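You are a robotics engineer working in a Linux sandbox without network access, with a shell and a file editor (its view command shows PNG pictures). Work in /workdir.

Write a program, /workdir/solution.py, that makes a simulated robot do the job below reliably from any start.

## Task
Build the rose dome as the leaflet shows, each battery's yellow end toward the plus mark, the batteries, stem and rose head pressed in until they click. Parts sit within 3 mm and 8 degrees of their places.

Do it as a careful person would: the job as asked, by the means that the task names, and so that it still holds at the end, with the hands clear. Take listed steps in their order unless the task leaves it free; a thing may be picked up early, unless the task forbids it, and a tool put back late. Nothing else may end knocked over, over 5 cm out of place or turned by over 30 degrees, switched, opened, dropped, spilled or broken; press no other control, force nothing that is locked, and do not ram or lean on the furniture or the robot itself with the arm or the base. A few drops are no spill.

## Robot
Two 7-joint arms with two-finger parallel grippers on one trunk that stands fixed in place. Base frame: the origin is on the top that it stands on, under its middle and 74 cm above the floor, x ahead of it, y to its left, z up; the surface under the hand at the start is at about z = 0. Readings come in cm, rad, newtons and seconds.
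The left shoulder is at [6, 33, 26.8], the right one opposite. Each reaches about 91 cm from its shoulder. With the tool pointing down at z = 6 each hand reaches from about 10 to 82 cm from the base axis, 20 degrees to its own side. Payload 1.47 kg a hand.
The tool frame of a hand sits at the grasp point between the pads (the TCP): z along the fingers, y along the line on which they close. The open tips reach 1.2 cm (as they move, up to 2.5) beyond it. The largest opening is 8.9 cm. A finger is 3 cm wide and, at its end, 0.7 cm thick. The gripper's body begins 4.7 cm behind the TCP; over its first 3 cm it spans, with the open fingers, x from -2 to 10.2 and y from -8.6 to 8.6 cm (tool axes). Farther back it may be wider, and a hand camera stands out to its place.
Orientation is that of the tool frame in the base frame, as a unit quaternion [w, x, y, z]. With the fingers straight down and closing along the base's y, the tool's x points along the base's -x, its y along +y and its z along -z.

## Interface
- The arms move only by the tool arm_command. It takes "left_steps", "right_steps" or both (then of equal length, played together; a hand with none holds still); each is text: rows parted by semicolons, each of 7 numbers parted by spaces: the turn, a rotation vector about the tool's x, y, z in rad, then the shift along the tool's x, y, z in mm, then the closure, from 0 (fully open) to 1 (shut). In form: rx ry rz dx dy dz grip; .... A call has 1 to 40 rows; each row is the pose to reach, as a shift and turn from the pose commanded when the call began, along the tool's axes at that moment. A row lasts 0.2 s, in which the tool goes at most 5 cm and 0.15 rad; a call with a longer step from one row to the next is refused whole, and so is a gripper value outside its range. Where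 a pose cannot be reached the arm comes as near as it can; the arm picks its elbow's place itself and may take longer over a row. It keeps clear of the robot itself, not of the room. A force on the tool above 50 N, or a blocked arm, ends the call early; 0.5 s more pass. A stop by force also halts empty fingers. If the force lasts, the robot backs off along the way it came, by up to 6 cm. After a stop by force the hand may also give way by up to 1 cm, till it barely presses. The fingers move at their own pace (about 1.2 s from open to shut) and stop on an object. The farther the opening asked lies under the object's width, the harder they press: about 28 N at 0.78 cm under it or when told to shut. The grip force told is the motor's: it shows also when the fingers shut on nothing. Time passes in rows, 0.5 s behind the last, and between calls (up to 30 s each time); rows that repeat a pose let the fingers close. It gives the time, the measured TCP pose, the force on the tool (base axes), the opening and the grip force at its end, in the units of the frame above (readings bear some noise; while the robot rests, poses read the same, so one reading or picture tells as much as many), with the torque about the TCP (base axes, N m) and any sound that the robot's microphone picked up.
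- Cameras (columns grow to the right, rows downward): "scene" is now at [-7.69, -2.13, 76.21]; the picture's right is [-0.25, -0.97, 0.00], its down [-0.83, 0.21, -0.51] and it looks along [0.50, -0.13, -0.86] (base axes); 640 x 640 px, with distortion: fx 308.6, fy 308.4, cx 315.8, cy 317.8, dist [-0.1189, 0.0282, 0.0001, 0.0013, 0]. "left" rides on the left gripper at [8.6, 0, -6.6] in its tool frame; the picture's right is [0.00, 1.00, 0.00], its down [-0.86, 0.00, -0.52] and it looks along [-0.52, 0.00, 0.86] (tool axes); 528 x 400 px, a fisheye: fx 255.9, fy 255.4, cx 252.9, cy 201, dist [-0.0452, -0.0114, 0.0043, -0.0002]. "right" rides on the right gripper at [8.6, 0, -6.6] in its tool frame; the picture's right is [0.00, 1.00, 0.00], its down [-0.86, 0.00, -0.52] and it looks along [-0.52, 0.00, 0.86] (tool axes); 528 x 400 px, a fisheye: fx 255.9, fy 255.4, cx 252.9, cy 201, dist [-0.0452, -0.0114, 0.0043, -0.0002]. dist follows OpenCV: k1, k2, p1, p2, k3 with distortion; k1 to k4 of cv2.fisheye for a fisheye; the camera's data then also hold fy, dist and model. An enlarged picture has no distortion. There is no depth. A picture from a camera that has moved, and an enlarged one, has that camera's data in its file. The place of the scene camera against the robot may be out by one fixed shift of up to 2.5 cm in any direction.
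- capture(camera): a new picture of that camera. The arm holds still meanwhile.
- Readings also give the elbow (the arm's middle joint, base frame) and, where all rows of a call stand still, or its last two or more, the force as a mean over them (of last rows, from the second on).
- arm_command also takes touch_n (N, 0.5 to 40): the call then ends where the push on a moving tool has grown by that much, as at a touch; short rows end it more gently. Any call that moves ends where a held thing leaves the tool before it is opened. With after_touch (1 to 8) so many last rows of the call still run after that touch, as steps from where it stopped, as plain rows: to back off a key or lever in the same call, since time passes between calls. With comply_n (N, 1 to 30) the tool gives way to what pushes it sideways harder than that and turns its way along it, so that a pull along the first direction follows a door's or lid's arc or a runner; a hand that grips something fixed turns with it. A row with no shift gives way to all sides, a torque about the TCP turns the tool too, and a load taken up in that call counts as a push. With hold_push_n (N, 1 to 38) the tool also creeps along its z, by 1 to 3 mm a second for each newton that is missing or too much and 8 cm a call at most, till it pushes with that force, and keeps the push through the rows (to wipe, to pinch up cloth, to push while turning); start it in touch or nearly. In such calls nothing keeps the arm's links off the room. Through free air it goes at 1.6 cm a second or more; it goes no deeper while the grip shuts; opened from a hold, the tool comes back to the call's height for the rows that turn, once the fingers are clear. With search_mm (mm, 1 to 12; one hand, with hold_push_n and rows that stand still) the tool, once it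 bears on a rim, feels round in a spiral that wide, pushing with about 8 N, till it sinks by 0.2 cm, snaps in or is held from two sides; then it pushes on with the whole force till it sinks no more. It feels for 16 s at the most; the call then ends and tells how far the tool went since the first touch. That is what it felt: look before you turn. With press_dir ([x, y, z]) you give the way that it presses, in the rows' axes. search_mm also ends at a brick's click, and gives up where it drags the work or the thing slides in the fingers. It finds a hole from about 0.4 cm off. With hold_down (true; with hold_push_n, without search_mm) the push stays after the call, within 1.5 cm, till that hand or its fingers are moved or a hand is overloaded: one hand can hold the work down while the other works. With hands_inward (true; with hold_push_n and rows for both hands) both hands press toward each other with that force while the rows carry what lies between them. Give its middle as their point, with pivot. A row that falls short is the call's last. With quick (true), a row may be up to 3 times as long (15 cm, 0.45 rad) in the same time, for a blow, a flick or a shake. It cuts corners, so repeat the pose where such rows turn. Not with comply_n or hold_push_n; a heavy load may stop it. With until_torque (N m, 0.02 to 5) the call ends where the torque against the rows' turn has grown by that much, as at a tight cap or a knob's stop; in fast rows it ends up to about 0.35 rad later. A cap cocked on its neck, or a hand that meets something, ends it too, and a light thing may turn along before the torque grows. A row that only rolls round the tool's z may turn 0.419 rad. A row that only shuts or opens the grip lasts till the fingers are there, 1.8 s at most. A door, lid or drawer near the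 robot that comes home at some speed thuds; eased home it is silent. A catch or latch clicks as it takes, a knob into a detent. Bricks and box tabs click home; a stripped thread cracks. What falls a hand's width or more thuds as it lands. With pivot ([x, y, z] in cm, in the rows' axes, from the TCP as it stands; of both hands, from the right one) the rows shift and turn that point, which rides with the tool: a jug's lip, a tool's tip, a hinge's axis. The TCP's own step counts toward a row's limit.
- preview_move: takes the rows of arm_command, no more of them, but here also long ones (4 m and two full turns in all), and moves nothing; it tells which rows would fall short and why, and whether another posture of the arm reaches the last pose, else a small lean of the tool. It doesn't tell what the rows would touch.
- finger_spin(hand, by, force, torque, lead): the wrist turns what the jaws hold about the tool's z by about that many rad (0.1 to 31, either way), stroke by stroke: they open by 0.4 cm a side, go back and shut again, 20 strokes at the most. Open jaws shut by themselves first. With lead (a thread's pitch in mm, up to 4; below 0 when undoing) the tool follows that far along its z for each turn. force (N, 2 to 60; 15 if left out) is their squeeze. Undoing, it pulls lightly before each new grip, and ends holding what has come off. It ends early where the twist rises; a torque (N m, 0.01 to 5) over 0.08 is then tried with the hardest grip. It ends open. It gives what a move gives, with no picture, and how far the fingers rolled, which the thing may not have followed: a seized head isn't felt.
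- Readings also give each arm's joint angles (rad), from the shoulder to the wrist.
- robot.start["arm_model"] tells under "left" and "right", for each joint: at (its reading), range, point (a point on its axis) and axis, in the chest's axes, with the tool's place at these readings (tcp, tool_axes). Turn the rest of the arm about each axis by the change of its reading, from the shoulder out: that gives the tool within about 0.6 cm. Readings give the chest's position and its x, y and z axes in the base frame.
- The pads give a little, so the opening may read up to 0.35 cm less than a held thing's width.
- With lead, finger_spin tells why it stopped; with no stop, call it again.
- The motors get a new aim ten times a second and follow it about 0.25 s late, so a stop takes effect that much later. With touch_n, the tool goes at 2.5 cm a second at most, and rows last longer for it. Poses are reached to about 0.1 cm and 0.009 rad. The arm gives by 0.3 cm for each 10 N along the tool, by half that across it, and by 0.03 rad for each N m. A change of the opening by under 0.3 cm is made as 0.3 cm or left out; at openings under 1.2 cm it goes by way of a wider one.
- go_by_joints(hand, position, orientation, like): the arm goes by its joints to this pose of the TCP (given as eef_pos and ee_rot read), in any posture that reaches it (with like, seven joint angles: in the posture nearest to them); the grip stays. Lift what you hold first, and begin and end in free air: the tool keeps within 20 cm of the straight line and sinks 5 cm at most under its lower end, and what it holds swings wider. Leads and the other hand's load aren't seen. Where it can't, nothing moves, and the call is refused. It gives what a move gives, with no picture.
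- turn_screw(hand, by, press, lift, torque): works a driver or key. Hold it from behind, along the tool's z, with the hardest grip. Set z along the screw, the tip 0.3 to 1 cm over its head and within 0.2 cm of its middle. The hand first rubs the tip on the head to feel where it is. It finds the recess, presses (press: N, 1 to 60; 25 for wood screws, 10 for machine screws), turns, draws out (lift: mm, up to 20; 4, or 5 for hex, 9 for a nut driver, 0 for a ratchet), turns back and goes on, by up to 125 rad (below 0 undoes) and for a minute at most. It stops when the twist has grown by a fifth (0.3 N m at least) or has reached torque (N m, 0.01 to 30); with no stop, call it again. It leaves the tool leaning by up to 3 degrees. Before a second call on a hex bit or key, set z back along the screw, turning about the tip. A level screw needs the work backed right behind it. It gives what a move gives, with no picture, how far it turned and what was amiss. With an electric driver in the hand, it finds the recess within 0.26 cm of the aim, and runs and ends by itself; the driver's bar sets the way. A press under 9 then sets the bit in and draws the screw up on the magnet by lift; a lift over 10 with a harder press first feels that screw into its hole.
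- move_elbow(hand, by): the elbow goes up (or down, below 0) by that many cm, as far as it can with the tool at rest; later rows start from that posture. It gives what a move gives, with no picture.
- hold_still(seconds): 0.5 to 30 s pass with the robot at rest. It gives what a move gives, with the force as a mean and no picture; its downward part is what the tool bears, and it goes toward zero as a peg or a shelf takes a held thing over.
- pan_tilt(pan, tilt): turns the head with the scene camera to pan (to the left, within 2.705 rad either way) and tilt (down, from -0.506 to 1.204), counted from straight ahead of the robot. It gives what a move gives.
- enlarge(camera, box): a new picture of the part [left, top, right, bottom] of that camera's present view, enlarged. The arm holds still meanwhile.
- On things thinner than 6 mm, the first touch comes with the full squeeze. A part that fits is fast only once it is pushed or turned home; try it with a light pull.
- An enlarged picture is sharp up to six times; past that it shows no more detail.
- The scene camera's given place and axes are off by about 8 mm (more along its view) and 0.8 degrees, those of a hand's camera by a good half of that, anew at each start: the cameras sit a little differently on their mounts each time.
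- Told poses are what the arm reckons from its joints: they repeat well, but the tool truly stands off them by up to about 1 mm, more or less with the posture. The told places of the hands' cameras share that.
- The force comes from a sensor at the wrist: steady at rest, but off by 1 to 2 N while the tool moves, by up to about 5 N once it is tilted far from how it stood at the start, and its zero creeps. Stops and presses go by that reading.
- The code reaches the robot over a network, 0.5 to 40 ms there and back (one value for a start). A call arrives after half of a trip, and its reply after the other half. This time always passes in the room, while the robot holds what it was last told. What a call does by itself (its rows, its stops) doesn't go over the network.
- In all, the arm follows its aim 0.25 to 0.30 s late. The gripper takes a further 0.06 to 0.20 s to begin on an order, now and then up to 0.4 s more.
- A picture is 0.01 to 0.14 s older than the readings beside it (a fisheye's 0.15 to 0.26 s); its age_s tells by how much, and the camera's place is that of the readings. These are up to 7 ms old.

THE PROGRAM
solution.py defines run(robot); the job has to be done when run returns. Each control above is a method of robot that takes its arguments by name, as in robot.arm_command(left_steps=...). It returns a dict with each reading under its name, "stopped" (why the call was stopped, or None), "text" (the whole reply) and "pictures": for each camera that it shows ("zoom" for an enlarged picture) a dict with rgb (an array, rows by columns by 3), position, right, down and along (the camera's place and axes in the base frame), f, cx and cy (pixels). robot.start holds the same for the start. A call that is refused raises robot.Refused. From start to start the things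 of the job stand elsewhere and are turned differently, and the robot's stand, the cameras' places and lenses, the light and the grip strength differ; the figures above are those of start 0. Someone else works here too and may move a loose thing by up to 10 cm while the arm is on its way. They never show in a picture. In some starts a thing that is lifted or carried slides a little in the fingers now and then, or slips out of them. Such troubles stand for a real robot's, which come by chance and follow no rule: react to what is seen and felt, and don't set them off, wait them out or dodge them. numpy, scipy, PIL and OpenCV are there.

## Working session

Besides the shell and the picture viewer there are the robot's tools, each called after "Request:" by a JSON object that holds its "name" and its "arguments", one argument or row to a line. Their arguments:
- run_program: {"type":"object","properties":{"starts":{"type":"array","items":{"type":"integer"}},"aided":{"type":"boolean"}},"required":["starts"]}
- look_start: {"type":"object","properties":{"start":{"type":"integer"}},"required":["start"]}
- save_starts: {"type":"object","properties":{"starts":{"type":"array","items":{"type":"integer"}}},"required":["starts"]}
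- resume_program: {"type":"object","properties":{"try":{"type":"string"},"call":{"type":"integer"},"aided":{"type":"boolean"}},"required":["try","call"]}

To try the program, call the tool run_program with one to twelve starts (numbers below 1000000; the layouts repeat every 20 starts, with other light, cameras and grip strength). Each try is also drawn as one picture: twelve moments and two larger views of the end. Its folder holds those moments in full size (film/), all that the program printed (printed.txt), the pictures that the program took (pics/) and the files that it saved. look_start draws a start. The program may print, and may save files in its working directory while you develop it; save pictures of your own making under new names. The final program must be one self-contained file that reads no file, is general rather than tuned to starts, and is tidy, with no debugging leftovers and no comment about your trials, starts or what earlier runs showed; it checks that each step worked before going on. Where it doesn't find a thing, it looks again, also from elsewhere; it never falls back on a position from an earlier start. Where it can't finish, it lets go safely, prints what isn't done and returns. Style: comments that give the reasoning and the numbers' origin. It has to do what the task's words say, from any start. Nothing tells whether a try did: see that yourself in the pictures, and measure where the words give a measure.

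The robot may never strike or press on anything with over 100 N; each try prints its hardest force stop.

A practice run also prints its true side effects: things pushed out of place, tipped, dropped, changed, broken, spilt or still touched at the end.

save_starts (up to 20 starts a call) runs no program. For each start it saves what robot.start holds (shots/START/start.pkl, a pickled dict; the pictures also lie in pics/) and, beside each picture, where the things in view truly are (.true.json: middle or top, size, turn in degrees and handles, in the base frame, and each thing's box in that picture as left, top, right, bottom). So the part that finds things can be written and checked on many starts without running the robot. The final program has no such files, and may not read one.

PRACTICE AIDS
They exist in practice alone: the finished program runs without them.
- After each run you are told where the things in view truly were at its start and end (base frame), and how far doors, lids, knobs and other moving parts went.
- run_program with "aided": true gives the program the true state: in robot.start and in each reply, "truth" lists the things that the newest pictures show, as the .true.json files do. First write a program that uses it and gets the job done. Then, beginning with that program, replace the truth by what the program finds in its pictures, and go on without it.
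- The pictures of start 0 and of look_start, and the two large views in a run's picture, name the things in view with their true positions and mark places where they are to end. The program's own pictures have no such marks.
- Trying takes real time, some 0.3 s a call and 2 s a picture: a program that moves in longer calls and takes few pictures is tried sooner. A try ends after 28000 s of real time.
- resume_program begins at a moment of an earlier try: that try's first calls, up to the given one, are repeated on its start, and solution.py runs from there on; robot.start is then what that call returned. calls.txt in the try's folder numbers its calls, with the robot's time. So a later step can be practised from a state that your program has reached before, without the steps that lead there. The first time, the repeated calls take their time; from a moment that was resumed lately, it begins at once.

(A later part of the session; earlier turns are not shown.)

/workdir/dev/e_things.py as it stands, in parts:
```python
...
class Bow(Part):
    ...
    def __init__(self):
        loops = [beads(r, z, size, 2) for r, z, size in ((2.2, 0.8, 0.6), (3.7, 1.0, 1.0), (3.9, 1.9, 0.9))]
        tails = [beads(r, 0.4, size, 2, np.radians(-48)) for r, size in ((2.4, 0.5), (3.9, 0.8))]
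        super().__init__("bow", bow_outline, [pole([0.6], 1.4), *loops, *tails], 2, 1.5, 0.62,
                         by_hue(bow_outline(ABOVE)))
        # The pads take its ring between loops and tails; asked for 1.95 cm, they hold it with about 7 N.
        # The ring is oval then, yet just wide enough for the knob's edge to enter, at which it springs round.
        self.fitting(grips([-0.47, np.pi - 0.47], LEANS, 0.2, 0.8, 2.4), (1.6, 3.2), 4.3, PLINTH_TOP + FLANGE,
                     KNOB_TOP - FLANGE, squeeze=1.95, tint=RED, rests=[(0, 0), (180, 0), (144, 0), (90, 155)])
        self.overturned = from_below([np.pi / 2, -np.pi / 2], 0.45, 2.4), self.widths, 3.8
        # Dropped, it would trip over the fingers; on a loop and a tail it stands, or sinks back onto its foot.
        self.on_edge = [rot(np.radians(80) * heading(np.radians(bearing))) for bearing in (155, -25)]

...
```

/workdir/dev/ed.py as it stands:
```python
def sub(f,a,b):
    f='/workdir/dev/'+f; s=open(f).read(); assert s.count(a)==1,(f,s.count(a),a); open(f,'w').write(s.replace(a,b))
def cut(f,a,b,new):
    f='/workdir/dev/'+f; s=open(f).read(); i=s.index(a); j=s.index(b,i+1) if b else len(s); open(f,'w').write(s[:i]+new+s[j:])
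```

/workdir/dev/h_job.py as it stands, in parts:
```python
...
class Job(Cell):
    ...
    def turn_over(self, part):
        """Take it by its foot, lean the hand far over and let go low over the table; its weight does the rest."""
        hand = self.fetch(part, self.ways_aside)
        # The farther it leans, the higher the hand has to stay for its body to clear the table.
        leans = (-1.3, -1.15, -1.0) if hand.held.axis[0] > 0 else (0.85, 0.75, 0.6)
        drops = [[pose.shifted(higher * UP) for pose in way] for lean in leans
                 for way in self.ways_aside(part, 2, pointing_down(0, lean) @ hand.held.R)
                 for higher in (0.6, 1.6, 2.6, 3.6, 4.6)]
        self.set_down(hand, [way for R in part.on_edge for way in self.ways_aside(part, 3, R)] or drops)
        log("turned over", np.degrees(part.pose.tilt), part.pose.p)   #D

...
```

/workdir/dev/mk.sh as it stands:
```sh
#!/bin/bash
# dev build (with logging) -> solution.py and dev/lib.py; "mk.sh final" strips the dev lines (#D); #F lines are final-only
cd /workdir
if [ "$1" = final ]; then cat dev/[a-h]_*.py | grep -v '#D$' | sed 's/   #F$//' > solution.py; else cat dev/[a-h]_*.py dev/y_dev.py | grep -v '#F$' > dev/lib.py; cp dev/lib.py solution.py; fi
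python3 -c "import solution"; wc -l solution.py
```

Request:
{"name": "run_program", "arguments": {
  "starts": [1502,1503,1507,1508,1513,1516],
  "aided": true
}}

```text
start 1502: the program ran to its end; ended at 1097 s after 681 calls; force stops 0; side effects: none; picture: runs/060_start1502/film.png
truly, at the start (base frame, cm): marble dome base middle [21.7, -1.4, 3.2], turned -96.0 degrees; moss cover middle [43.9, -6.1, 2.0], turned -87.0 degrees; light ring middle [33.5, 43.6, 0.6], turned 63.0 degrees; large leaf pair middle [42.5, 49.9, 1.9], turned 100.0 degrees; small leaf trio middle [43.1, 22.0, 0.9], turned 31.0 degrees; sepal star middle [49.8, 10.3, 0.6], turned 96.0 degrees; clear dome middle [47.6, -32.9, 10.4], turned 147.0 degrees; satin bow middle [23.0, -30.8, 1.4], turned -106.0 degrees; battery middle [37.2, 9.9, 0.7], turned 60.0 degrees; battery middle [25.0, 47.5, 0.7], turned -79.0 degrees; rose stem middle [50.2, 48.3, 5.1], turned -90.0 degrees; silk rose head middle [31.2, 27.7, 3.6], turned -73.0 degrees; peg board middle [46.2, 39.8, 1.4], turned -90.0 degrees; battery rest middle [29.2, 27.2, 0.6], turned -104.0 degrees; leaflet middle [65.9, 1.1, 13.3], turned -86.0 degrees
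truly, at the end (base frame, cm): marble dome base middle [21.7, -1.4, 3.2], turned -96.0 degrees; moss cover middle [43.9, -6.1, 2.0], turned -87.0 degrees; light ring middle [33.5, 43.6, 0.6], turned 63.0 degrees; large leaf pair middle [42.5, 49.9, 1.9], turned 100.0 degrees; small leaf trio middle [43.1, 22.0, 0.9], turned 31.0 degrees; sepal star middle [49.8, 10.3, 0.6], turned 96.0 degrees; clear dome middle [47.6, -32.9, 10.4], turned 147.0 degrees; satin bow middle [22.3, -22.1, 1.4], turned 34.0 degrees; battery middle [37.2, 9.9, 0.7], turned 60.0 degrees; battery middle [25.0, 47.5, 0.7], turned -79.0 degrees; rose stem middle [50.2, 48.3, 5.1], turned -90.0 degrees; silk rose head middle [31.2, 27.7, 3.6], turned -73.0 degrees
Not built in: battery, battery, moss cover, light ring, stem, leaf pair, leaf trio, sepal star, rose head, dome, bow.

start 1503: the program ran to its end; ended at 1174 s after 650 calls; force stops 0; side effects: none; picture: runs/060_start1503/film.png
truly, at the start (base frame, cm): marble dome base middle [42.8, 1.6, 3.2], turned 41.0 degrees; moss cover middle [11.3, -12.4, 2.0], turned 71.0 degrees; light ring middle [64.5, 31.7, 0.6], turned 3.0 degrees; large leaf pair middle [9.4, 13.4, 0.9], turned 48.0 degrees; small leaf trio middle [33.8, 56.5, 0.9], turned 41.0 degrees; sepal star middle [45.1, 18.6, 0.6], turned -162.0 degrees; clear dome middle [45.4, -23.5, 10.4], turned 5.0 degrees; satin bow middle [30.3, -19.8, 1.4], turned 59.0 degrees; battery middle [22.0, -8.4, 0.7], turned 127.0 degrees; battery middle [28.2, -7.0, 0.7], turned 64.0 degrees; rose stem middle [47.8, 44.0, 5.1], turned -90.0 degrees; silk rose head middle [31.9, 17.7, 2.2], turned 167.0 degrees; battery rest middle [26.5, 21.2, 0.6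], turned -95.0 degrees; leaflet middle [68.2, -4.4, 13.3], turned -90.0 degrees; peg board middle [43.8, 35.5, 1.4], turned -90.0 degrees
truly, at the end (base frame, cm): marble dome base middle [42.8, 1.6, 3.2], turned 41.0 degrees; moss cover middle [11.3, -12.4, 2.0], turned 71.0 degrees; light ring middle [64.5, 31.7, 0.6], turned 3.0 degrees; large leaf pair middle [9.4, 13.4, 0.9], turned 48.0 degrees; small leaf trio middle [33.8, 56.5, 0.9], turned 41.0 degrees; sepal star middle [45.1, 18.6, 0.6], turned -162.0 degrees; clear dome middle [45.4, -23.5, 10.4], turned 5.0 degrees; satin bow middle [39.0, -40.6, 1.4], turned 13.0 degrees; battery middle [22.0, -8.4, 0.7], turned 127.0 degrees; battery middle [28.2, -7.0, 0.7], turned 64.0 degrees; rose stem middle [47.8, 44.0, 5.1], turned -90.0 degrees; silk rose head middle [31.9, 17.7, 2.2], turned 167.0 degrees
Not built in: battery, battery, moss cover, light ring, stem, leaf pair, leaf trio, sepal star, rose head, dome, bow.

start 1507: the program ran to its end; ended at 1092 s after 686 calls; force stops 0; side effects: none; picture: runs/060_start1507/film.png
truly, at the start (base frame, cm): marble dome base middle [35.3, -5.9, 3.2], turned -105.0 degrees; moss cover middle [24.0, -24.3, 2.0], turned 170.0 degrees; light ring middle [49.3, -14.1, 0.6], turned -114.0 degrees; large leaf pair middle [37.8, 35.4, 1.9], turned 38.0 degrees; small leaf trio middle [19.1, 0.2, 1.7], turned 66.0 degrees; sepal star middle [32.6, 11.4, 0.6], turned 79.0 degrees; clear dome middle [46.1, -28.0, 10.4], turned -1.0 degrees; satin bow middle [29.9, -40.0, 1.4], turned -153.0 degrees; battery middle [35.4, -21.6, 0.7], turned -40.0 degrees; battery middle [61.9, 25.4, 0.7], turned 120.0 degrees; rose stem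 middle [47.8, 34.0, 5.1], turned -90.0 degrees; silk rose head middle [23.4, 20.9, 2.0], turned -109.0 degrees; peg board middle [43.8, 25.5, 1.4], turned -90.0 degrees; leaflet middle [66.3, -3.3, 13.3], turned -87.0 degrees; battery rest middle [16.1, -0.3, 0.6], turned -87.0 degrees
truly, at the end (base frame, cm): marble dome base middle [35.3, -5.9, 3.2], turned -105.0 degrees; moss cover middle [24.0, -24.3, 2.0], turned 170.0 degrees; light ring middle [49.3, -14.1, 0.6], turned -114.0 degrees; large leaf pair middle [37.8, 35.4, 1.9], turned 38.0 degrees; small leaf trio middle [19.1, 0.2, 1.7], turned 66.0 degrees; sepal star middle [32.6, 11.4, 0.6], turned 79.0 degrees; clear dome middle [46.1, -28.0, 10.4], turned -1.0 degrees; satin bow middle [35.9, -48.9, 1.4], turned -25.0 degrees; battery middle [35.4, -21.6, 0.7], turned -40.0 degrees; battery middle [61.9, 25.4, 0.7], turned 120.0 degrees; rose stem middle [47.8, 34.0, 5.1], turned -90.0 degrees; silk rose head middle [23.4, 20.9, 2.0], turned -109.0 degrees
Not built in: battery, battery, moss cover, light ring, stem, leaf pair, leaf trio, sepal star, rose head, dome, bow.

start 1508: the program ran to its end; ended at 1096 s after 661 calls; force stops 0; side effects: none; picture: runs/060_start1508/film.png
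truly, at the start (base frame, cm): marble dome base middle [37.1, 5.6, 3.2], turned 0.0 degrees; moss cover middle [15.7, -17.6, 2.0], turned 173.0 degrees; light ring middle [31.1, 31.8, 0.6], turned -12.0 degrees; large leaf pair middle [28.6, 39.5, 0.9], turned -180.0 degrees; small leaf trio middle [50.3, 33.0, 1.9], turned 12.0 degrees; sepal star middle [28.0, 19.5, 0.6], turned -150.0 degrees; clear dome middle [47.0, -32.9, 10.4], turned 84.0 degrees; satin bow middle [30.9, -27.7, 1.4], turned -34.0 degrees; battery middle [22.7, -2.4, 0.7], turned 111.0 degrees; battery middle [26.7, 25.3, 0.7], turned -167.0 degrees; rose stem middle [50.0, 43.4, 5.1], turned -95.0 degrees; silk rose head middle [8.7, 12.0, 2.0], turned 88.0 degrees; leaflet middle [58.4, 0.0, 13.3], turned -90.0 degrees; peg board middle [45.2, 35.4, 1.4], turned -95.0 degrees; battery rest middle [16.8, 9.5, 0.6], turned -60.0 degrees
truly, at the end (base frame, cm): marble dome base middle [37.1, 5.6, 3.2], turned 0.0 degrees; moss cover middle [15.7, -17.6, 2.0], turned 173.0 degrees; light ring middle [31.1, 31.8, 0.6], turned -12.0 degrees; large leaf pair middle [28.6, 39.5, 0.9], turned -180.0 degrees; small leaf trio middle [50.3, 33.0, 1.9], turned 12.0 degrees; sepal star middle [28.0, 19.5, 0.6], turned -150.0 degrees; clear dome middle [47.0, -32.9, 10.4], turned 84.0 degrees; satin bow middle [31.1, -21.5, 1.4], turned -104.0 degrees; battery middle [22.7, -2.4, 0.7], turned 111.0 degrees; battery middle [26.7, 25.3, 0.7], turned -167.0 degrees; rose stem middle [50.0, 43.4, 5.1], turned -95.0 degrees; silk rose head middle [8.7, 12.0, 2.0], turned 88.0 degrees
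Not built in: battery, battery, moss cover, light ring, stem, leaf pair, leaf trio, sepal star, rose head, dome, bow.

start 1513: the program ran to its end; ended at 1073 s after 617 calls; force stops 0; side effects: none; picture: runs/060_start1513/film.png
truly, at the start (base frame, cm): marble dome base middle [36.9, -10.9, 3.2], turned 173.0 degrees; moss cover middle [11.8, -13.3, 2.0], turned 29.0 degrees; light ring middle [55.3, 23.8, 0.6], turned 51.0 degrees; large leaf pair middle [24.6, 38.0, 0.9], turned 131.0 degrees; small leaf trio middle [30.1, 26.6, 1.9], turned -60.0 degrees; sepal star middle [63.7, 31.2, 0.6], turned 20.0 degrees; clear dome middle [56.5, -32.5, 10.4], turned 104.0 degrees; satin bow middle [37.5, -38.4, 1.4], turned 18.0 degrees; battery middle [23.2, -9.9, 0.7], turned -36.0 degrees; battery middle [26.3, 6.6, 0.7], turned -41.0 degrees; rose stem middle [43.6, 41.2, 5.1], turned -101.0 degrees; silk rose head middle [50.3, 13.3, 2.0], turned 109.0 degrees; battery rest middle [28.3, 14.5, 0.6], turned -90.0 degrees; peg board middle [38.0, 33.7, 1.4], turned -101.0 degrees; leaflet middle [66.6, -2.3, 13.3], turned -92.0 degrees
truly, at the end (base frame, cm): marble dome base middle [36.9, -10.9, 3.2], turned 173.0 degrees; moss cover middle [11.8, -13.3, 2.0], turned 29.0 degrees; light ring middle [55.3, 23.8, 0.6], turned 51.0 degrees; large leaf pair middle [24.6, 38.0, 0.9], turned 131.0 degrees; small leaf trio middle [30.1, 26.6, 1.9], turned -60.0 degrees; sepal star middle [63.7, 31.2, 0.6], turned 20.0 degrees; clear dome middle [56.5, -32.5, 10.4], turned 104.0 degrees; satin bow middle [38.7, -30.7, 1.4], turned -175.0 degrees; battery middle [23.2, -9.9, 0.7], turned -36.0 degrees; battery middle [26.3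, 6.6, 0.7], turned -41.0 degrees; rose stem middle [43.6, 41.2, 5.1], turned -101.0 degrees; silk rose head middle [50.3, 13.3, 2.0], turned 109.0 degrees
Not built in: battery, battery, moss cover, light ring, stem, leaf pair, leaf trio, sepal star, rose head, dome, bow.

start 1516: the program ran to its end; ended at 1060 s after 631 calls; force stops 0; side effects: none; picture: runs/060_start1516/film.png
truly, at the start (base frame, cm): marble dome base middle [27.9, -2.3, 3.2], turned 149.0 degrees; moss cover middle [4.9, -16.2, 2.0], turned 17.0 degrees; light ring middle [39.0, -18.3, 0.6], turned 58.0 degrees; large leaf pair middle [55.6, 27.0, 0.9], turned -147.0 degrees; small leaf trio middle [40.4, 20.3, 1.9], turned 153.0 degrees; sepal star middle [44.1, -6.5, 0.6], turned 32.0 degrees; clear dome middle [42.7, -35.9, 10.4], turned -149.0 degrees; satin bow middle [26.6, -36.6, 1.4], turned 23.0 degrees; battery middle [44.9, 9.4, 0.7], turned 155.0 degrees; battery middle [13.6, 11.0, 0.7], turned -57.0 degrees; rose stem middle [41.9, 40.0, 5.1], turned -88.0 degrees; silk rose head middle [34.5, 27.5, 3.3], turned -93.0 degrees; leaflet middle [60.7, -2.0, 13.3], turned -90.0 degrees; battery rest middle [23.3, 14.5, 0.6], turned -90.0 degrees; peg board middle [38.1, 31.4, 1.4], turned -88.0 degrees
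truly, at the end (base frame, cm): marble dome base middle [27.9, -2.3, 3.2], turned 149.0 degrees; moss cover middle [4.9, -16.2, 2.0], turned 17.0 degrees; light ring middle [39.0, -18.3, 0.6], turned 58.0 degrees; large leaf pair middle [55.6, 27.0, 0.9], turned -147.0 degrees; small leaf trio middle [40.4, 20.3, 1.9], turned 153.0 degrees; sepal star middle [44.1, -6.5, 0.6], turned 32.0 degrees; clear dome middle [42.7, -35.9, 10.4], turned -149.0 degrees; satin bow middle [20.0, -20.7, 1.4], turned 175.0 degrees; battery middle [44.9, 9.4, 0.7], turned 155.0 degrees; battery middle [13.6, 11.0, 0.7], turned -57.0 degrees; rose stem middle [41.9, 40.0, 5.1], turned -88.0 degrees; silk rose head middle [34.5, 27.5, 3.3], turned -93.0 degrees
Not built in: battery, battery, moss cover, light ring, stem, leaf pair, leaf trio, sepal star, rose head, dome, bow.
```

```bash
cd /workdir; for d in runs/060_start*; do echo "#### $d"; grep -E "^(TROUBLE|TRUE|STOP|SLIP|turned|tipped|dragged|VARIANT|STAGE|FLIP)" $d/log.txt | cut -c1-90 | sed -E 's/TRUE bow \(\[.*\], /T/; s/turned over ([0-9]+)\.[0-9]* \[.* ([0-9.]+) *\]/over \1 z\2/; s/STAGE //; s/tipped.*/tipped/; s/VARIANT/\nV/' | tr '\n' '|' | sed 's/||/\n/g' | cut -c1-400; echo; done
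```

```text
#### runs/060_start1502
TROUBLE Trouble('the fingers closed to 2.0 cm, and not on it')|FLIP 9|T0)|FLIP 9|T144)
V 70|held (1.6, 141)|open (1.4, 144)|back (1.4, 170)|over 143 z2.44|T174)
V 80|SLIP bow [ 29.15 -18.34   8.25] 1.83 0.0 stopped in row 7 (right hand): the held thing lef|TROUBLE Lost('the bow has slipped out of the fingers')|T175)
V 80|held (1.4, 175)|open (1.4, 177)|back (1.4, 177)|over 175 z2.7|T177)
V 80|SLIP bow [ 30.39 -20.26   5.06] 1.83 0.1 stopped in row 3 (right hand): the held thing lef|TROUBLE Lost('the bow has slipped out of the fingers')|T144)
V 80|held (2.6, 79)|open (2.5, 91)|back (2.6, 90)|over 80 z2.5|T90)|tipped|T0)|FLIP 9|T0)|FLIP 9|T0)|FLIP 9|T0)|

#### runs/060_start1503
FLIP 13|T144)
V 70|SLIP bow [ 28.03 -42.35   9.05] 1.83 0.0 stopped (right hand): the held thing left the too|TROUBLE Lost('the bow has slipped out of the fingers')|T144)
V 90|TROUBLE Trouble('the fingers met something on their way down')
V 80|held (3.4, 77)|open (1.4, 144)|back (1.4, 144)|over 80 z2.98|T144)
V 80|held (2.8, 73)|open (1.4, 144)|back (1.4, 144)|over 80 z2.44|T144)
V 70|held (3.4, 69)|open (1.4, 144)|back (1.4, 144)|over 69 z2.64|T144)
V 70|held (3.5, 70)|open (3.2, 91)|back (2.6, 90)|over 70 z3.|T90)|tipped|T144)
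V 90|SLIP bow [ 30.   -37.46   2.63] 1.88 0.1 stopped in row 17 (right hand): the force on the |TROUBLE Lost('the bow has slipped out of the fingers')|T90)|tipped|T0)|FLIP 3|T144)|

#### runs/060_start1507
FLIP 8|T0)|TROUBLE Trouble('the fingers closed to 2.0 cm, and not on it')|FLIP 8|T144)
V 80|held (2.9, 81)|open (2.6, 90)|back (2.6, 90)|over 80 z2.64|T90)|tipped|T0)|FLIP 8|T0)|FLIP 8|T144)
V 90|held (3.2, 89)|open (1.4, 144)|back (1.4, 144)|over 90 z2.95|T144)
V 80|held (4.0, 80)|open (1.4, 144)|back (1.4, 144)|over 79 z3.88|T144)
V 80|held (3.5, 81)|open (3.6, 87)|back (3.9, 83)|over 80 z3.36|T144)
V 90|held (2.9, 89)|open (2.6, 90)|back (2.6, 90)|over 90 z2.78|T90)|tipped|T0)|FLIP 2|T144)|

#### runs/060_start1508
FLIP 10|T0)|FLIP 0|T0)|FLIP 12|T144)
V 80|held (2.4, 78)|open (1.4, 144)|back (1.4, 144)|over 79 z2.42|T144)
V 70|held (3.2, 68)|open (2.6, 90)|back (2.6, 90)|over 69 z2.72|T90)|tipped|T0)|FLIP 0|T0)|FLIP 12|T0)|FLIP 10|T0)|FLIP 0|T0)|FLIP 12|T0)|

#### runs/060_start1513
FLIP 4|T11)|FLIP 13|T0)|FLIP 4|T144)
V 90|SLIP bow [ 35.04 -42.5    2.73] 1.93 0.0 stopped in row 17 (right hand): the force on the |TROUBLE Lost('the bow has slipped out of the fingers')|T90)|tipped|T144)
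V 80|TROUBLE Trouble('the fingers met something on their way down')
V 80|held (4.4, 82)|open (1.4, 144)|back (1.4, 144)|over 79 z4.03|T144)
V 70|held (2.7, 68)|open (1.4, 144)|back (1.4, 144)|over 70 z2.53|T144)
V 80|held (2.7, 78)|open (2.6, 90)|back (2.6, 90)|over 79 z2.82|T90)|tipped|T0)|FLIP 4|T144)|

#### runs/060_start1516
FLIP 27|T0)|FLIP 27|T144)
V 80|SLIP bow [ 22.18 -17.66   7.73] 1.89 0.1 stopped in row 6 (right hand): the held thing lef|TROUBLE Lost('the bow has slipped out of the fingers')|T174)
V 70|SLIP bow [ 30.3  -33.58  20.95] 1.92 0.1 stopped (right hand): the held thing left the too|TROUBLE Lost('the bow has slipped out of the fingers')|T144)
V 90|held (2.7, 89)|open (1.4, 144)|back (1.4, 144)|over 89 z2.87|T144)
V 80|held (3.3, 80)|open (1.4, 144)|back (1.4, 144)|over 80 z2.66|T144)
V 90|held (2.4, 89)|open (2.6, 90)|back (2.6, 90)|over 90 z2.46|T90)|tipped|T0)|FLIP 27|T0)|FLIP 28|T144)|
```

```bash
cd /workdir && python3 - <<'EOF'
import sys; sys.path.insert(0,'dev')
from ed import *
sub('e_things.py','''        # Dropped, it would trip over the fingers; on a loop and a tail it stands, or sinks back onto its foot.
''','''        # Dropped, it would trip over the fingers. On a loop and a tail it can stand, and be tipped up from there.
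''')
sub('h_job.py','''        """Take it by its foot, lean the hand far over and let go low over the table; its weight does the rest."""''',
'''        """Take it by its foot, lean the hand far over and let go low over the table, so that it comes to its side."""''')
EOF
cp -r dev dev_bak_061; dev/mk.sh final; python3 dev/tidy.py; cp solution.py final_061.py; grep -nE "log\(|show\(|#D|#F|stage\(|open\(|pickle" solution.py | head; sed -n 1,60p solution.py
```

```text
2636 solution.py
unused ['run']
undefined ['trouble']
unused local scan {'score'}
long []
[]
610:        return np.log(cv2.GaussianBlur(self.rgb.astype(np.float32), (0, 0), 1.0) + 10)
"""Builds the rose dome in the leaflet's order, with two arms and their hands' cameras.

First the table is surveyed from above, and the cameras' true mounts are worked out from views
of the base. Then each part in turn is measured from two sides, gripped, measured again in the
fingers, lowered onto the base by feel, pressed till it clicks if it has to, and looked at in its
place. A part that has been moved or has fallen is looked for, stood up if need be and taken anew.

Lengths are in cm, angles in rad and forces in N. The parts' sizes were measured in pictures, the
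robot's come from its description. A part's own frame has its origin in its foot and z upward.
"""

from copy import copy
from functools import cached_property, partial
from itertools import islice, product

import cv2
import numpy as np
from scipy import ndimage
from scipy.sparse.csgraph import dijkstra
from scipy.spatial.transform import Rotation

# ---------------------------------------------------------------- geometry

X, Y, UP = np.eye(3)
TURN = 2 * np.pi


class Trouble(Exception):
    """A step did not work out; the text says what was seen or felt."""


class Lost(Trouble):
    """A thing is not where it should be, and has to be looked for."""

    def __init__(self, thing, how="is gone from where it was"):
        super().__init__(f"the {thing.name} {how}")
        self.thing = thing


def unit(v):
    v = np.asarray(v, float)
    return v / (np.linalg.norm(v, axis=-1, keepdims=True) + 1e-12)


def length(v):
    return np.linalg.norm(v, axis=-1)


def rot(vector):
    return Rotation.from_rotvec(vector).as_matrix()


def rotvec(matrix):
    return Rotation.from_matrix(matrix).as_rotvec()


def heading(angle):
    return np.stack([np.cos(angle), np.sin(angle), np.zeros_like(angle)], -1)
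```

Request:
{"name": "run_program", "arguments": {
  "starts": [221,222,224,230,235,236,237,239,243,247,251,254]
}}

```text
start 221: the program ran to its end; ended at 798 s after 640 calls; force stops 0; side effects: none; picture: runs/061_start221/film.png
truly, at the start (base frame, cm): marble dome base middle [33.2, 2.5, 3.2], turned -170.0 degrees; moss cover middle [17.3, -16.1, 2.0], turned -151.0 degrees; light ring middle [29.4, 28.4, 0.6], turned -151.0 degrees; large leaf pair middle [19.1, 30.6, 0.9], turned -153.0 degrees; small leaf trio middle [34.9, 46.8, 1.0], turned -14.0 degrees; sepal star middle [48.6, 11.6, 0.6], turned 72.0 degrees; clear dome middle [38.7, -14.6, 10.4], turned -169.0 degrees; satin bow middle [33.0, -33.3, 1.4], turned -67.0 degrees; battery middle [15.7, 1.4, 0.7], turned -145.0 degrees; battery middle [46.6, 5.3, 0.7], turned 97.0 degrees; rose stem middle [47.8, 44.0, 5.1], turned -90.0 degrees; silk rose head middle [57.7, 44.0, 2.0], turned -12.0 degrees; peg board middle [43.8, 35.5, 1.4], turned -90.0 degrees; leaflet middle [63.9, 8.1, 13.3], turned -90.0 degrees; battery rest middle [28.3, 19.5, 0.6], turned -90.0 degrees
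truly, at the end (base frame, cm): marble dome base middle [33.3, 2.6, 3.2], turned -170.0 degrees; moss cover middle [33.3, 2.6, 4.4], turned -119.0 degrees; light ring middle [33.4, 2.6, 5.8], turned 145.0 degrees; large leaf pair middle [33.3, 2.5, 7.8], turned -170.0 degrees; small leaf trio middle [32.7, 2.4, 9.5], turned -170.0 degrees; sepal star middle [33.5, 2.7, 11.0], turned 45.0 degrees; clear dome middle [33.3, 2.5, 12.0], turned -159.0 degrees; satin bow middle [33.4, 2.5, 21.0], turned 10.0 degrees; battery middle [32.8, 5.4, 3.5], turned -170.0 degrees; battery middle [33.8, -0.3, 3.5], turned -170.0 degrees; rose stem middle [33.3, 2.6, 8.7], turned -170.0 degrees; silk rose head middle [33.3, 2.7, 14.7], turned 19.0 degrees
sepal star: the fingers closed to 0.0 cm, and not on it
The rose dome is built.

start 222: the program ran to its end; ended at 845 s after 655 calls; force stops 0; side effects: none; picture: runs/061_start222/film.png
truly, at the start (base frame, cm): marble dome base middle [21.7, -1.4, 3.2], turned -96.0 degrees; moss cover middle [43.9, -6.1, 2.0], turned -87.0 degrees; light ring middle [33.5, 43.6, 0.6], turned 63.0 degrees; large leaf pair middle [42.5, 49.9, 1.9], turned 100.0 degrees; small leaf trio middle [43.1, 22.0, 0.9], turned 31.0 degrees; sepal star middle [49.8, 10.3, 0.6], turned 96.0 degrees; clear dome middle [47.6, -33.0, 10.4], turned 147.0 degrees; satin bow middle [23.0, -30.8, 1.4], turned -106.0 degrees; battery middle [37.2, 9.9, 0.7], turned 60.0 degrees; battery middle [25.0, 47.5, 0.7], turned -79.0 degrees; rose stem middle [50.3, 48.3, 5.1], turned -90.0 degrees; silk rose head middle [31.2, 27.7, 3.6], turned -73.0 degrees; battery rest middle [29.2, 27.2, 0.6], turned -104.0 degrees; leaflet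 middle [65.9, 1.1, 13.3], turned -86.0 degrees; peg board middle [46.3, 39.8, 1.4], turned -90.0 degrees
truly, at the end (base frame, cm): marble dome base middle [20.3, -7.9, 3.2], turned -91.0 degrees; moss cover middle [20.3, -7.9, 4.4], turned -111.0 degrees; light ring middle [20.4, -8.0, 5.8], turned -91.0 degrees; large leaf pair middle [20.3, -8.0, 7.8], turned -92.0 degrees; small leaf trio middle [20.3, -8.5, 9.5], turned -91.0 degrees; sepal star middle [20.5, -7.8, 11.0], turned 53.0 degrees; clear dome middle [20.4, -7.9, 12.0], turned -169.0 degrees; satin bow middle [20.5, -7.8, 21.0], turned -91.0 degrees; battery middle [17.4, -7.8, 3.5], turned -92.0 degrees; battery middle [23.2, -7.9, 3.4], turned -91.0 degrees; rose stem middle [20.3, -7.9, 8.7], turned -156.0 degrees; silk rose head middle [20.2, -7.8, 14.7], turned 83.0 degrees
The rose dome is built.

start 224: the program ran to its end; ended at 847 s after 660 calls; force stops 0; side effects: none; picture: runs/061_start224/film.png
truly, at the start (base frame, cm): marble dome base middle [21.8, -12.1, 3.2], turned -96.0 degrees; moss cover middle [3.2, -21.6, 2.0], turned 0.0 degrees; light ring middle [37.7, -26.6, 0.6], turned -11.0 degrees; large leaf pair middle [42.6, 7.6, 0.9], turned -29.0 degrees; small leaf trio middle [34.0, 45.1, 0.9], turned 104.0 degrees; sepal star middle [37.7, -5.4, 0.6], turned -139.0 degrees; clear dome middle [41.9, -43.3, 10.4], turned 177.0 degrees; satin bow middle [15.9, -51.1, 1.4], turned -52.0 degrees; battery middle [26.3, 1.4, 0.7], turned -19.0 degrees; battery middle [35.3, -12.3, 0.7], turned -81.0 degrees; rose stem middle [42.8, 34.0, 5.1], turned -90.0 degrees; silk rose head middle [49.2, 33.5, 2.0], turned -153.0 degrees; leaflet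 middle [62.0, -17.4, 13.3], turned -93.0 degrees; battery rest middle [23.3, 9.5, 0.6], turned -90.0 degrees; peg board middle [38.8, 25.5, 1.4], turned -90.0 degrees
truly, at the end (base frame, cm): marble dome base middle [21.8, -12.1, 3.2], turned -96.0 degrees; moss cover middle [21.8, -12.1, 4.4], turned -51.0 degrees; light ring middle [21.8, -12.1, 5.8], turned 39.0 degrees; large leaf pair middle [21.8, -12.1, 7.8], turned 84.0 degrees; small leaf trio middle [22.4, -11.9, 9.5], turned 23.0 degrees; sepal star middle [21.7, -12.2, 11.0], turned -169.0 degrees; clear dome middle [21.9, -12.0, 12.0], turned -98.0 degrees; satin bow middle [21.8, -12.0, 21.0], turned 86.0 degrees; battery middle [18.9, -11.8, 3.4], turned -96.0 degrees; battery middle [24.7, -12.4, 3.4], turned -96.0 degrees; rose stem middle [21.8, -12.1, 8.7], turned -164.0 degrees; silk rose head middle [21.9, -12.0, 14.7], turned 25.0 degrees
The rose dome is built.

start 230: the program ran to its end; ended at 796 s after 635 calls; force stops 0; side effects: none; picture: runs/061_start230/film.png
truly, at the start (base frame, cm): marble dome base middle [37.1, 13.6, 3.2], turned -106.0 degrees; moss cover middle [16.8, -0.2, 2.0], turned -3.0 degrees; light ring middle [35.1, -9.7, 0.6], turned -62.0 degrees; large leaf pair middle [57.6, 51.3, 0.9], turned -13.0 degrees; small leaf trio middle [33.0, 31.5, 0.9], turned -119.0 degrees; sepal star middle [18.2, 40.2, 0.6], turned -160.0 degrees; clear dome middle [48.1, -19.8, 10.4], turned -3.0 degrees; satin bow middle [15.0, -15.0, 1.4], turned 32.0 degrees; battery middle [22.6, 11.3, 0.7], turned -82.0 degrees; battery middle [50.9, 21.7, 0.7], turned -110.0 degrees; rose stem middle [47.8, 54.0, 5.1], turned -90.0 degrees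; silk rose head middle [57.6, 45.3, 2.0], turned 78.0 degrees; leaflet middle [66.6, 10.2, 13.3], turned -87.0 degrees; peg board middle [43.8, 45.5, 1.4], turned -90.0 degrees; battery rest middle [28.3, 29.5, 0.6], turned -90.0 degrees
truly, at the end (base frame, cm): marble dome base middle [37.1, 13.5, 3.2], turned -106.0 degrees; moss cover middle [37.1, 13.5, 4.4], turned 3.0 degrees; light ring middle [37.1, 13.5, 5.8], turned -106.0 degrees; large leaf pair middle [37.2, 13.6, 7.8], turned -106.0 degrees; small leaf trio middle [37.0, 12.9, 9.5], turned -106.0 degrees; sepal star middle [37.1, 13.6, 11.0], turned 109.0 degrees; clear dome middle [37.2, 13.6, 12.0], turned 26.0 degrees; satin bow middle [37.3, 13.6, 21.0], turned 74.0 degrees; battery middle [34.3, 14.3, 3.5], turned -106.0 degrees; battery middle [39.9, 12.7, 3.5], turned -106.0 degrees; rose stem middle [37.1, 13.5, 8.7], turned -149.0 degrees; silk rose head middle [37.2, 13.6, 14.7], turned 15.0 degrees
The rose dome is built.

start 235: the program ran to its end; ended at 763 s after 619 calls; force stops 0; side effects: none; picture: runs/061_start235/film.png
truly, at the start (base frame, cm): marble dome base middle [34.6, 5.3, 3.2], turned -87.0 degrees; moss cover middle [36.8, -14.2, 2.0], turned -167.0 degrees; light ring middle [49.4, -16.1, 0.6], turned -63.0 degrees; large leaf pair middle [17.3, 29.5, 0.9], turned -88.0 degrees; small leaf trio middle [60.4, 37.5, 0.9], turned 47.0 degrees; sepal star middle [50.3, 14.4, 0.6], turned -37.0 degrees; clear dome middle [55.0, -29.5, 10.4], turned -52.0 degrees; satin bow middle [20.5, -10.5, 1.4], turned -132.0 degrees; battery middle [41.5, 16.6, 0.7], turned -29.0 degrees; battery middle [47.8, 2.0, 0.7], turned -103.0 degrees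; rose stem middle [48.3, 44.5, 5.1], turned -90.0 degrees; silk rose head middle [54.8, 47.4, 2.0], turned -133.0 degrees; leaflet middle [66.2, 6.6, 13.3], turned -86.0 degrees; battery rest middle [28.3, 19.5, 0.6], turned -90.0 degrees; peg board middle [44.2, 36.0, 1.4], turned -90.0 degrees
truly, at the end (base frame, cm): marble dome base middle [34.5, 5.3, 3.2], turned -87.0 degrees; moss cover middle [34.5, 5.3, 4.4], turned -163.0 degrees; light ring middle [34.5, 5.2, 5.8], turned -42.0 degrees; large leaf pair middle [34.5, 5.3, 7.8], turned -87.0 degrees; small leaf trio middle [35.1, 5.6, 9.5], turned 32.0 degrees; sepal star middle [34.7, 5.2, 11.0], turned -16.0 degrees; clear dome middle [34.4, 5.3, 12.0], turned -4.0 degrees; satin bow middle [34.5, 5.3, 21.0], turned -86.0 degrees; battery middle [37.4, 5.4, 3.5], turned -87.0 degrees; battery middle [31.6, 5.1, 3.5], turned -87.0 degrees; rose stem middle [34.5, 5.3, 8.7], turned -154.0 degrees; silk rose head middle [34.5, 5.4, 14.7], turned 12.0 degrees
The rose dome is built.

start 236: the program ran to its end; ended at 817 s after 629 calls; force stops 0; side effects: none; picture: runs/061_start236/film.png
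truly, at the start (base frame, cm): marble dome base middle [27.9, -2.3, 3.2], turned 149.0 degrees; moss cover middle [4.8, -16.2, 2.0], turned 17.0 degrees; light ring middle [39.0, -18.3, 0.6], turned 58.0 degrees; large leaf pair middle [55.6, 27.0, 0.9], turned -147.0 degrees; small leaf trio middle [40.4, 20.3, 1.9], turned 153.0 degrees; sepal star middle [44.1, -6.5, 0.6], turned 32.0 degrees; clear dome middle [42.7, -35.9, 10.4], turned -149.0 degrees; satin bow middle [26.6, -36.6, 1.4], turned 23.0 degrees; battery middle [44.9, 9.4, 0.7], turned 155.0 degrees; battery middle [13.6, 11.0, 0.7], turned -57.0 degrees; rose stem middle [41.9, 40.0, 5.1], turned -88.0 degrees; silk rose head middle [34.5, 27.5, 3.3], turned -93.0 degrees; peg board middle [38.1, 31.3, 1.4], turned -88.0 degrees; leaflet middle [60.7, -2.0, 13.3], turned -90.0 degrees; battery rest middle [23.3, 14.5, 0.6], turned -90.0 degrees
truly, at the end (base frame, cm): marble dome base middle [27.8, -3.2, 3.2], turned 148.0 degrees; moss cover middle [27.8, -3.2, 4.4], turned 6.0 degrees; light ring middle [27.8, -3.1, 5.8], turned 58.0 degrees; large leaf pair middle [27.8, -3.2, 7.8], turned 148.0 degrees; small leaf trio middle [27.3, -2.8, 9.5], turned 147.0 degrees; sepal star middle [28.0, -3.2, 11.0], turned 2.0 degrees; clear dome middle [27.7, -3.2, 12.0], turned -113.0 degrees; satin bow middle [27.6, -3.2, 21.0], turned 150.0 degrees; battery middle [29.3, -0.7, 3.4], turned 148.0 degrees; battery middle [26.2, -5.6, 3.5], turned 148.0 degrees; rose stem middle [27.8, -3.2, 8.7], turned -141.0 degrees; silk rose head middle [27.9, -3.2, 14.7], turned -37.0 degrees
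The rose dome is built.

start 237: the program ran to its end; ended at 880 s after 694 calls; force stops 0; side effects: none; picture: runs/061_start237/film.png
truly, at the start (base frame, cm): marble dome base middle [35.3, -11.9, 3.2], turned -99.0 degrees; moss cover middle [24.7, -32.1, 2.0], turned -89.0 degrees; light ring middle [15.8, -10.7, 0.6], turned 175.0 degrees; large leaf pair middle [60.9, 26.4, 0.9], turned -89.0 degrees; small leaf trio middle [25.4, 30.6, 0.9], turned 151.0 degrees; sepal star middle [69.5, 22.2, 0.6], turned -156.0 degrees; clear dome middle [40.6, -29.5, 10.4], turned -89.0 degrees; satin bow middle [39.6, -56.1, 1.4], turned 63.0 degrees; battery middle [49.5, 2.2, 0.7], turned -22.0 degrees; battery middle [42.8, 6.5, 0.7], turned -64.0 degrees; rose stem middle [47.4, 33.9, 5.1], turned -89.0 degrees; silk rose head middle [19.9, 17.0, 2.0], turned -27.0 degrees; battery rest middle [25.3, 11.6, 0.6], turned -78.0 degrees; peg board middle [43.5, 25.4, 1.4], turned -89.0 degrees; leaflet middle [68.0, -9.7, 13.3], turned -91.0 degrees
truly, at the end (base frame, cm): marble dome base middle [35.3, -11.9, 3.2], turned -99.0 degrees; moss cover middle [35.3, -11.9, 4.4], turned -76.0 degrees; light ring middle [35.2, -11.9, 5.8], turned -144.0 degrees; large leaf pair middle [35.3, -12.0, 7.8], turned -99.0 degrees; small leaf trio middle [34.9, -11.6, 9.5], turned 140.0 degrees; sepal star middle [35.3, -11.7, 11.0], turned 117.0 degrees; clear dome middle [35.3, -12.0, 12.0], turned -75.0 degrees; satin bow middle [35.3, -12.0, 21.0], turned 81.0 degrees; battery middle [38.1, -12.4, 3.5], turned -99.0 degrees; battery middle [32.4, -11.5, 3.5], turned -99.0 degrees; rose stem middle [35.3, -11.9, 8.7], turned -95.0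 degrees; silk rose head middle [35.2, -11.8, 14.7], turned 68.0 degrees
leaf pair: the dome is gone from where it was
dome: the fingers closed to 0.0 cm, and not on it
The rose dome is built.

start 239: the program ran to its end; ended at 807 s after 632 calls; force stops 0; side effects: none; picture: runs/061_start239/film.png
truly, at the start (base frame, cm): marble dome base middle [35.8, 13.0, 3.2], turned -90.0 degrees; moss cover middle [39.9, -2.8, 2.0], turned -174.0 degrees; light ring middle [20.3, 4.1, 0.6], turned -60.0 degrees; large leaf pair middle [50.2, 34.0, 1.9], turned -114.0 degrees; small leaf trio middle [18.2, 36.9, 0.9], turned -121.0 degrees; sepal star middle [24.2, 16.4, 0.6], turned -17.0 degrees; clear dome middle [38.3, -19.1, 10.4], turned 25.0 degrees; satin bow middle [9.7, -12.6, 1.4], turned 24.0 degrees; battery middle [48.3, 18.4, 0.7], turned -100.0 degrees; battery middle [42.5, 26.1, 0.7], turned 47.0 degrees; rose stem middle [47.9, 52.5, 5.1], turned -87.0 degrees; silk rose head middle [26.2, 48.2, 2.0], turned 140.0 degrees; peg board middle [44.4, 43.8, 1.4], turned -87.0 degrees; battery rest middle [28.3, 29.5, 0.6], turned -90.0 degrees; leaflet middle [66.1, 15.6, 13.3], turned -93.0 degrees
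truly, at the end (base frame, cm): marble dome base middle [35.6, 13.0, 3.2], turned -91.0 degrees; moss cover middle [35.7, 13.0, 4.4], turned -152.0 degrees; light ring middle [35.7, 13.0, 5.8], turned -1.0 degrees; large leaf pair middle [35.6, 13.0, 7.8], turned 90.0 degrees; small leaf trio middle [35.1, 13.3, 9.5], turned 150.0 degrees; sepal star middle [35.8, 13.0, 11.0], turned -20.0 degrees; clear dome middle [35.5, 12.9, 12.0], turned 27.0 degrees; satin bow middle [35.6, 12.9, 21.0], turned 88.0 degrees; battery middle [38.5, 12.9, 3.5], turned -90.0 degrees; battery middle [32.7, 13.0, 3.5], turned -91.0 degrees; rose stem middle [35.6, 13.0, 8.7], turned -153.0 degrees; silk rose head middle [35.6, 13.1, 14.7], turned 31.0 degrees
The rose dome is built.

start 243: the program ran to its end; ended at 792 s after 633 calls; force stops 0; side effects: none; picture: runs/061_start243/film.png
truly, at the start (base frame, cm): marble dome base middle [42.8, 1.6, 3.2], turned 41.0 degrees; moss cover middle [11.3, -12.4, 2.0], turned 71.0 degrees; light ring middle [64.5, 31.7, 0.6], turned 3.0 degrees; large leaf pair middle [9.4, 13.4, 0.9], turned 48.0 degrees; small leaf trio middle [33.8, 56.5, 0.9], turned 41.0 degrees; sepal star middle [45.1, 18.6, 0.6], turned -162.0 degrees; clear dome middle [45.4, -23.5, 10.4], turned 5.0 degrees; satin bow middle [30.3, -19.8, 1.4], turned 59.0 degrees; battery middle [22.0, -8.5, 0.7], turned 127.0 degrees; battery middle [28.2, -7.0, 0.7], turned 64.0 degrees; rose stem middle [47.8, 44.0, 5.1], turned -90.0 degrees; silk rose head middle [31.9, 17.7, 2.2], turned 167.0 degrees; battery rest middle [26.5, 21.1, 0.6], turned -95.0 degrees; peg board middle [43.8, 35.5, 1.4], turned -90.0 degrees; leaflet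 middle [68.2, -4.4, 13.3], turned -90.0 degrees
truly, at the end (base frame, cm): marble dome base middle [42.5, 1.7, 3.2], turned 40.0 degrees; moss cover middle [42.5, 1.7, 4.4], turned 109.0 degrees; light ring middle [42.6, 1.7, 5.8], turned -50.0 degrees; large leaf pair middle [42.5, 1.7, 7.8], turned 40.0 degrees; small leaf trio middle [42.9, 2.0, 9.5], turned 39.0 degrees; sepal star middle [42.4, 1.7, 11.0], turned -176.0 degrees; clear dome middle [42.4, 1.8, 12.0], turned 23.0 degrees; satin bow middle [42.5, 1.8, 21.0], turned 41.0 degrees; battery middle [44.4, -0.5, 3.4], turned 40.0 degrees; battery middle [40.6, 3.9, 3.4], turned 40.0 degrees; rose stem middle [42.5, 1.7, 8.7], turned -117.0 degrees; silk rose head middle [42.5, 1.8, 14.7], turned 47.0 degrees
The rose dome is built.

start 247: the program ran to its end; ended at 791 s after 637 calls; force stops 0; side effects: none; picture: runs/061_start247/film.png
truly, at the start (base frame, cm): marble dome base middle [35.3, -5.9, 3.2], turned -105.0 degrees; moss cover middle [24.0, -24.3, 2.0], turned 170.0 degrees; light ring middle [49.3, -14.1, 0.6], turned -114.0 degrees; large leaf pair middle [37.8, 35.3, 1.9], turned 38.0 degrees; small leaf trio middle [19.1, 0.2, 1.7], turned 66.0 degrees; sepal star middle [32.6, 11.4, 0.6], turned 79.0 degrees; clear dome middle [46.1, -28.0, 10.4], turned -1.0 degrees; satin bow middle [29.8, -40.0, 1.4], turned -153.0 degrees; battery middle [35.4, -21.6, 0.7], turned -40.0 degrees; battery middle [61.9, 25.3, 0.7], turned 120.0 degrees; rose stem middle [47.8, 34.0, 5.1], turned -90.0 degrees; silk rose head middle [23.4, 20.9, 2.0], turned -109.0 degrees; peg board middle [43.8, 25.5, 1.4], turned -90.0 degrees; leaflet middle [66.3,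 -3.3, 13.3], turned -87.0 degrees; battery rest middle [16.1, -0.3, 0.6], turned -87.0 degrees
truly, at the end (base frame, cm): marble dome base middle [35.3, -5.9, 3.2], turned -105.0 degrees; moss cover middle [35.3, -5.9, 4.4], turned -159.0 degrees; light ring middle [35.3, -5.9, 5.8], turned -105.0 degrees; large leaf pair middle [35.4, -5.9, 7.8], turned -106.0 degrees; small leaf trio middle [35.8, -5.8, 9.5], turned 15.0 degrees; sepal star middle [35.3, -5.7, 11.0], turned 110.0 degrees; clear dome middle [35.3, -6.0, 12.0], turned 29.0 degrees; satin bow middle [35.2, -6.1, 21.0], turned -105.0 degrees; battery middle [38.1, -6.6, 3.6], turned -105.0 degrees; battery middle [32.5, -5.1, 3.5], turned -105.0 degrees; rose stem middle [35.3, -5.9, 8.7], turned -95.0 degrees; silk rose head middle [35.2, -5.8, 14.7], turned 106.0 degrees
The rose dome is built.

start 251: the program ran to its end; ended at 909 s after 713 calls; force stops 0; side effects: none; picture: runs/061_start251/film.png
truly, at the start (base frame, cm): marble dome base middle [36.3, -1.8, 3.2], turned -92.0 degrees; moss cover middle [17.6, -21.7, 2.0], turned 163.0 degrees; light ring middle [11.2, 6.8, 0.6], turned -155.0 degrees; large leaf pair middle [46.0, 42.0, 1.9], turned -80.0 degrees; small leaf trio middle [35.5, 23.5, 0.9], turned 0.0 degrees; sepal star middle [21.6, 23.7, 0.6], turned -110.0 degrees; clear dome middle [47.1, -26.4, 10.4], turned 115.0 degrees; satin bow middle [30.9, -43.3, 1.4], turned -133.0 degrees; battery middle [30.4, -14.4, 0.7], turned 160.0 degrees; battery middle [43.6, 11.6, 0.7], turned 29.0 degrees; rose stem middle [53.1, 42.0, 5.1], turned -86.0 degrees; silk rose head middle [60.4, 29.8, 2.3], turned 23.0 degrees; leaflet middle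 [67.8, -7.0, 13.3], turned -92.0 degrees; peg board middle [49.7, 33.3, 1.4], turned -86.0 degrees; battery rest middle [28.3, 14.5, 0.6], turned -90.0 degrees
truly, at the end (base frame, cm): marble dome base middle [36.3, -1.8, 3.2], turned -91.0 degrees; moss cover middle [36.4, -1.8, 4.4], turned 144.0 degrees; light ring middle [36.4, -1.7, 5.8], turned 134.0 degrees; large leaf pair middle [36.3, -1.8, 7.8], turned 88.0 degrees; small leaf trio middle [36.9, -1.5, 9.5], turned 28.0 degrees; sepal star middle [36.2, -1.8, 11.0], turned -163.0 degrees; clear dome middle [36.3, -1.8, 12.0], turned 136.0 degrees; satin bow middle [36.3, -1.8, 21.0], turned -91.0 degrees; battery middle [39.2, -1.9, 3.4], turned -92.0 degrees; battery middle [33.4, -1.7, 3.5], turned -91.0 degrees; rose stem middle [36.3, -1.8, 8.7], turned -160.0 degrees; silk rose head middle [36.4, -1.8, 14.7], turned -31.0 degrees
moss cover: the moss cover has slipped out of the fingers
The rose dome is built.

start 254: the program ran to its end; ended at 870 s after 675 calls; force stops 0; side effects: none; picture: runs/061_start254/film.png
truly, at the start (base frame, cm): marble dome base middle [15.1, 9.7, 3.2], turned 17.0 degrees; moss cover middle [34.8, -6.0, 2.0], turned -174.0 degrees; light ring middle [28.6, 8.4, 0.6], turned 102.0 degrees; large leaf pair middle [36.3, 19.0, 0.9], turned -160.0 degrees; small leaf trio middle [20.0, 47.8, 0.9], turned 122.0 degrees; sepal star middle [15.7, 37.0, 0.6], turned -115.0 degrees; clear dome middle [44.6, -28.9, 10.4], turned -122.0 degrees; satin bow middle [21.0, -28.6, 1.4], turned -7.0 degrees; battery middle [18.8, -12.4, 0.7], turned 117.0 degrees; battery middle [38.6, 6.8, 0.7], turned -173.0 degrees; rose stem middle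 [43.6, 51.2, 5.1], turned -94.0 degrees; silk rose head middle [29.0, 34.5, 2.7], turned -147.0 degrees; leaflet middle [60.3, 6.1, 13.3], turned -89.0 degrees; battery rest middle [22.6, 27.9, 0.6], turned -94.0 degrees; peg board middle [39.1, 42.9, 1.4], turned -94.0 degrees
truly, at the end (base frame, cm): marble dome base middle [15.0, 10.0, 3.2], turned 17.0 degrees; moss cover middle [15.1, 10.0, 4.4], turned -179.0 degrees; light ring middle [15.1, 10.0, 5.8], turned 106.0 degrees; large leaf pair middle [15.0, 9.9, 7.8], turned -165.0 degrees; small leaf trio middle [15.6, 10.1, 9.5], turned 16.0 degrees; sepal star middle [14.9, 10.0, 11.0], turned 161.0 degrees; clear dome middle [15.1, 9.9, 12.0], turned -84.0 degrees; satin bow middle [15.2, 9.9, 21.0], turned 16.0 degrees; battery middle [14.2, 12.7, 3.5], turned 17.0 degrees; battery middle [15.9, 7.2, 3.5], turned 17.0 degrees; rose stem middle [15.0, 10.0, 8.7], turned 96.0 degrees; silk rose head middle [15.0, 10.1, 14.7], turned 49.0 degrees
dome: the dome has slipped out of the fingers
The rose dome is built.
```

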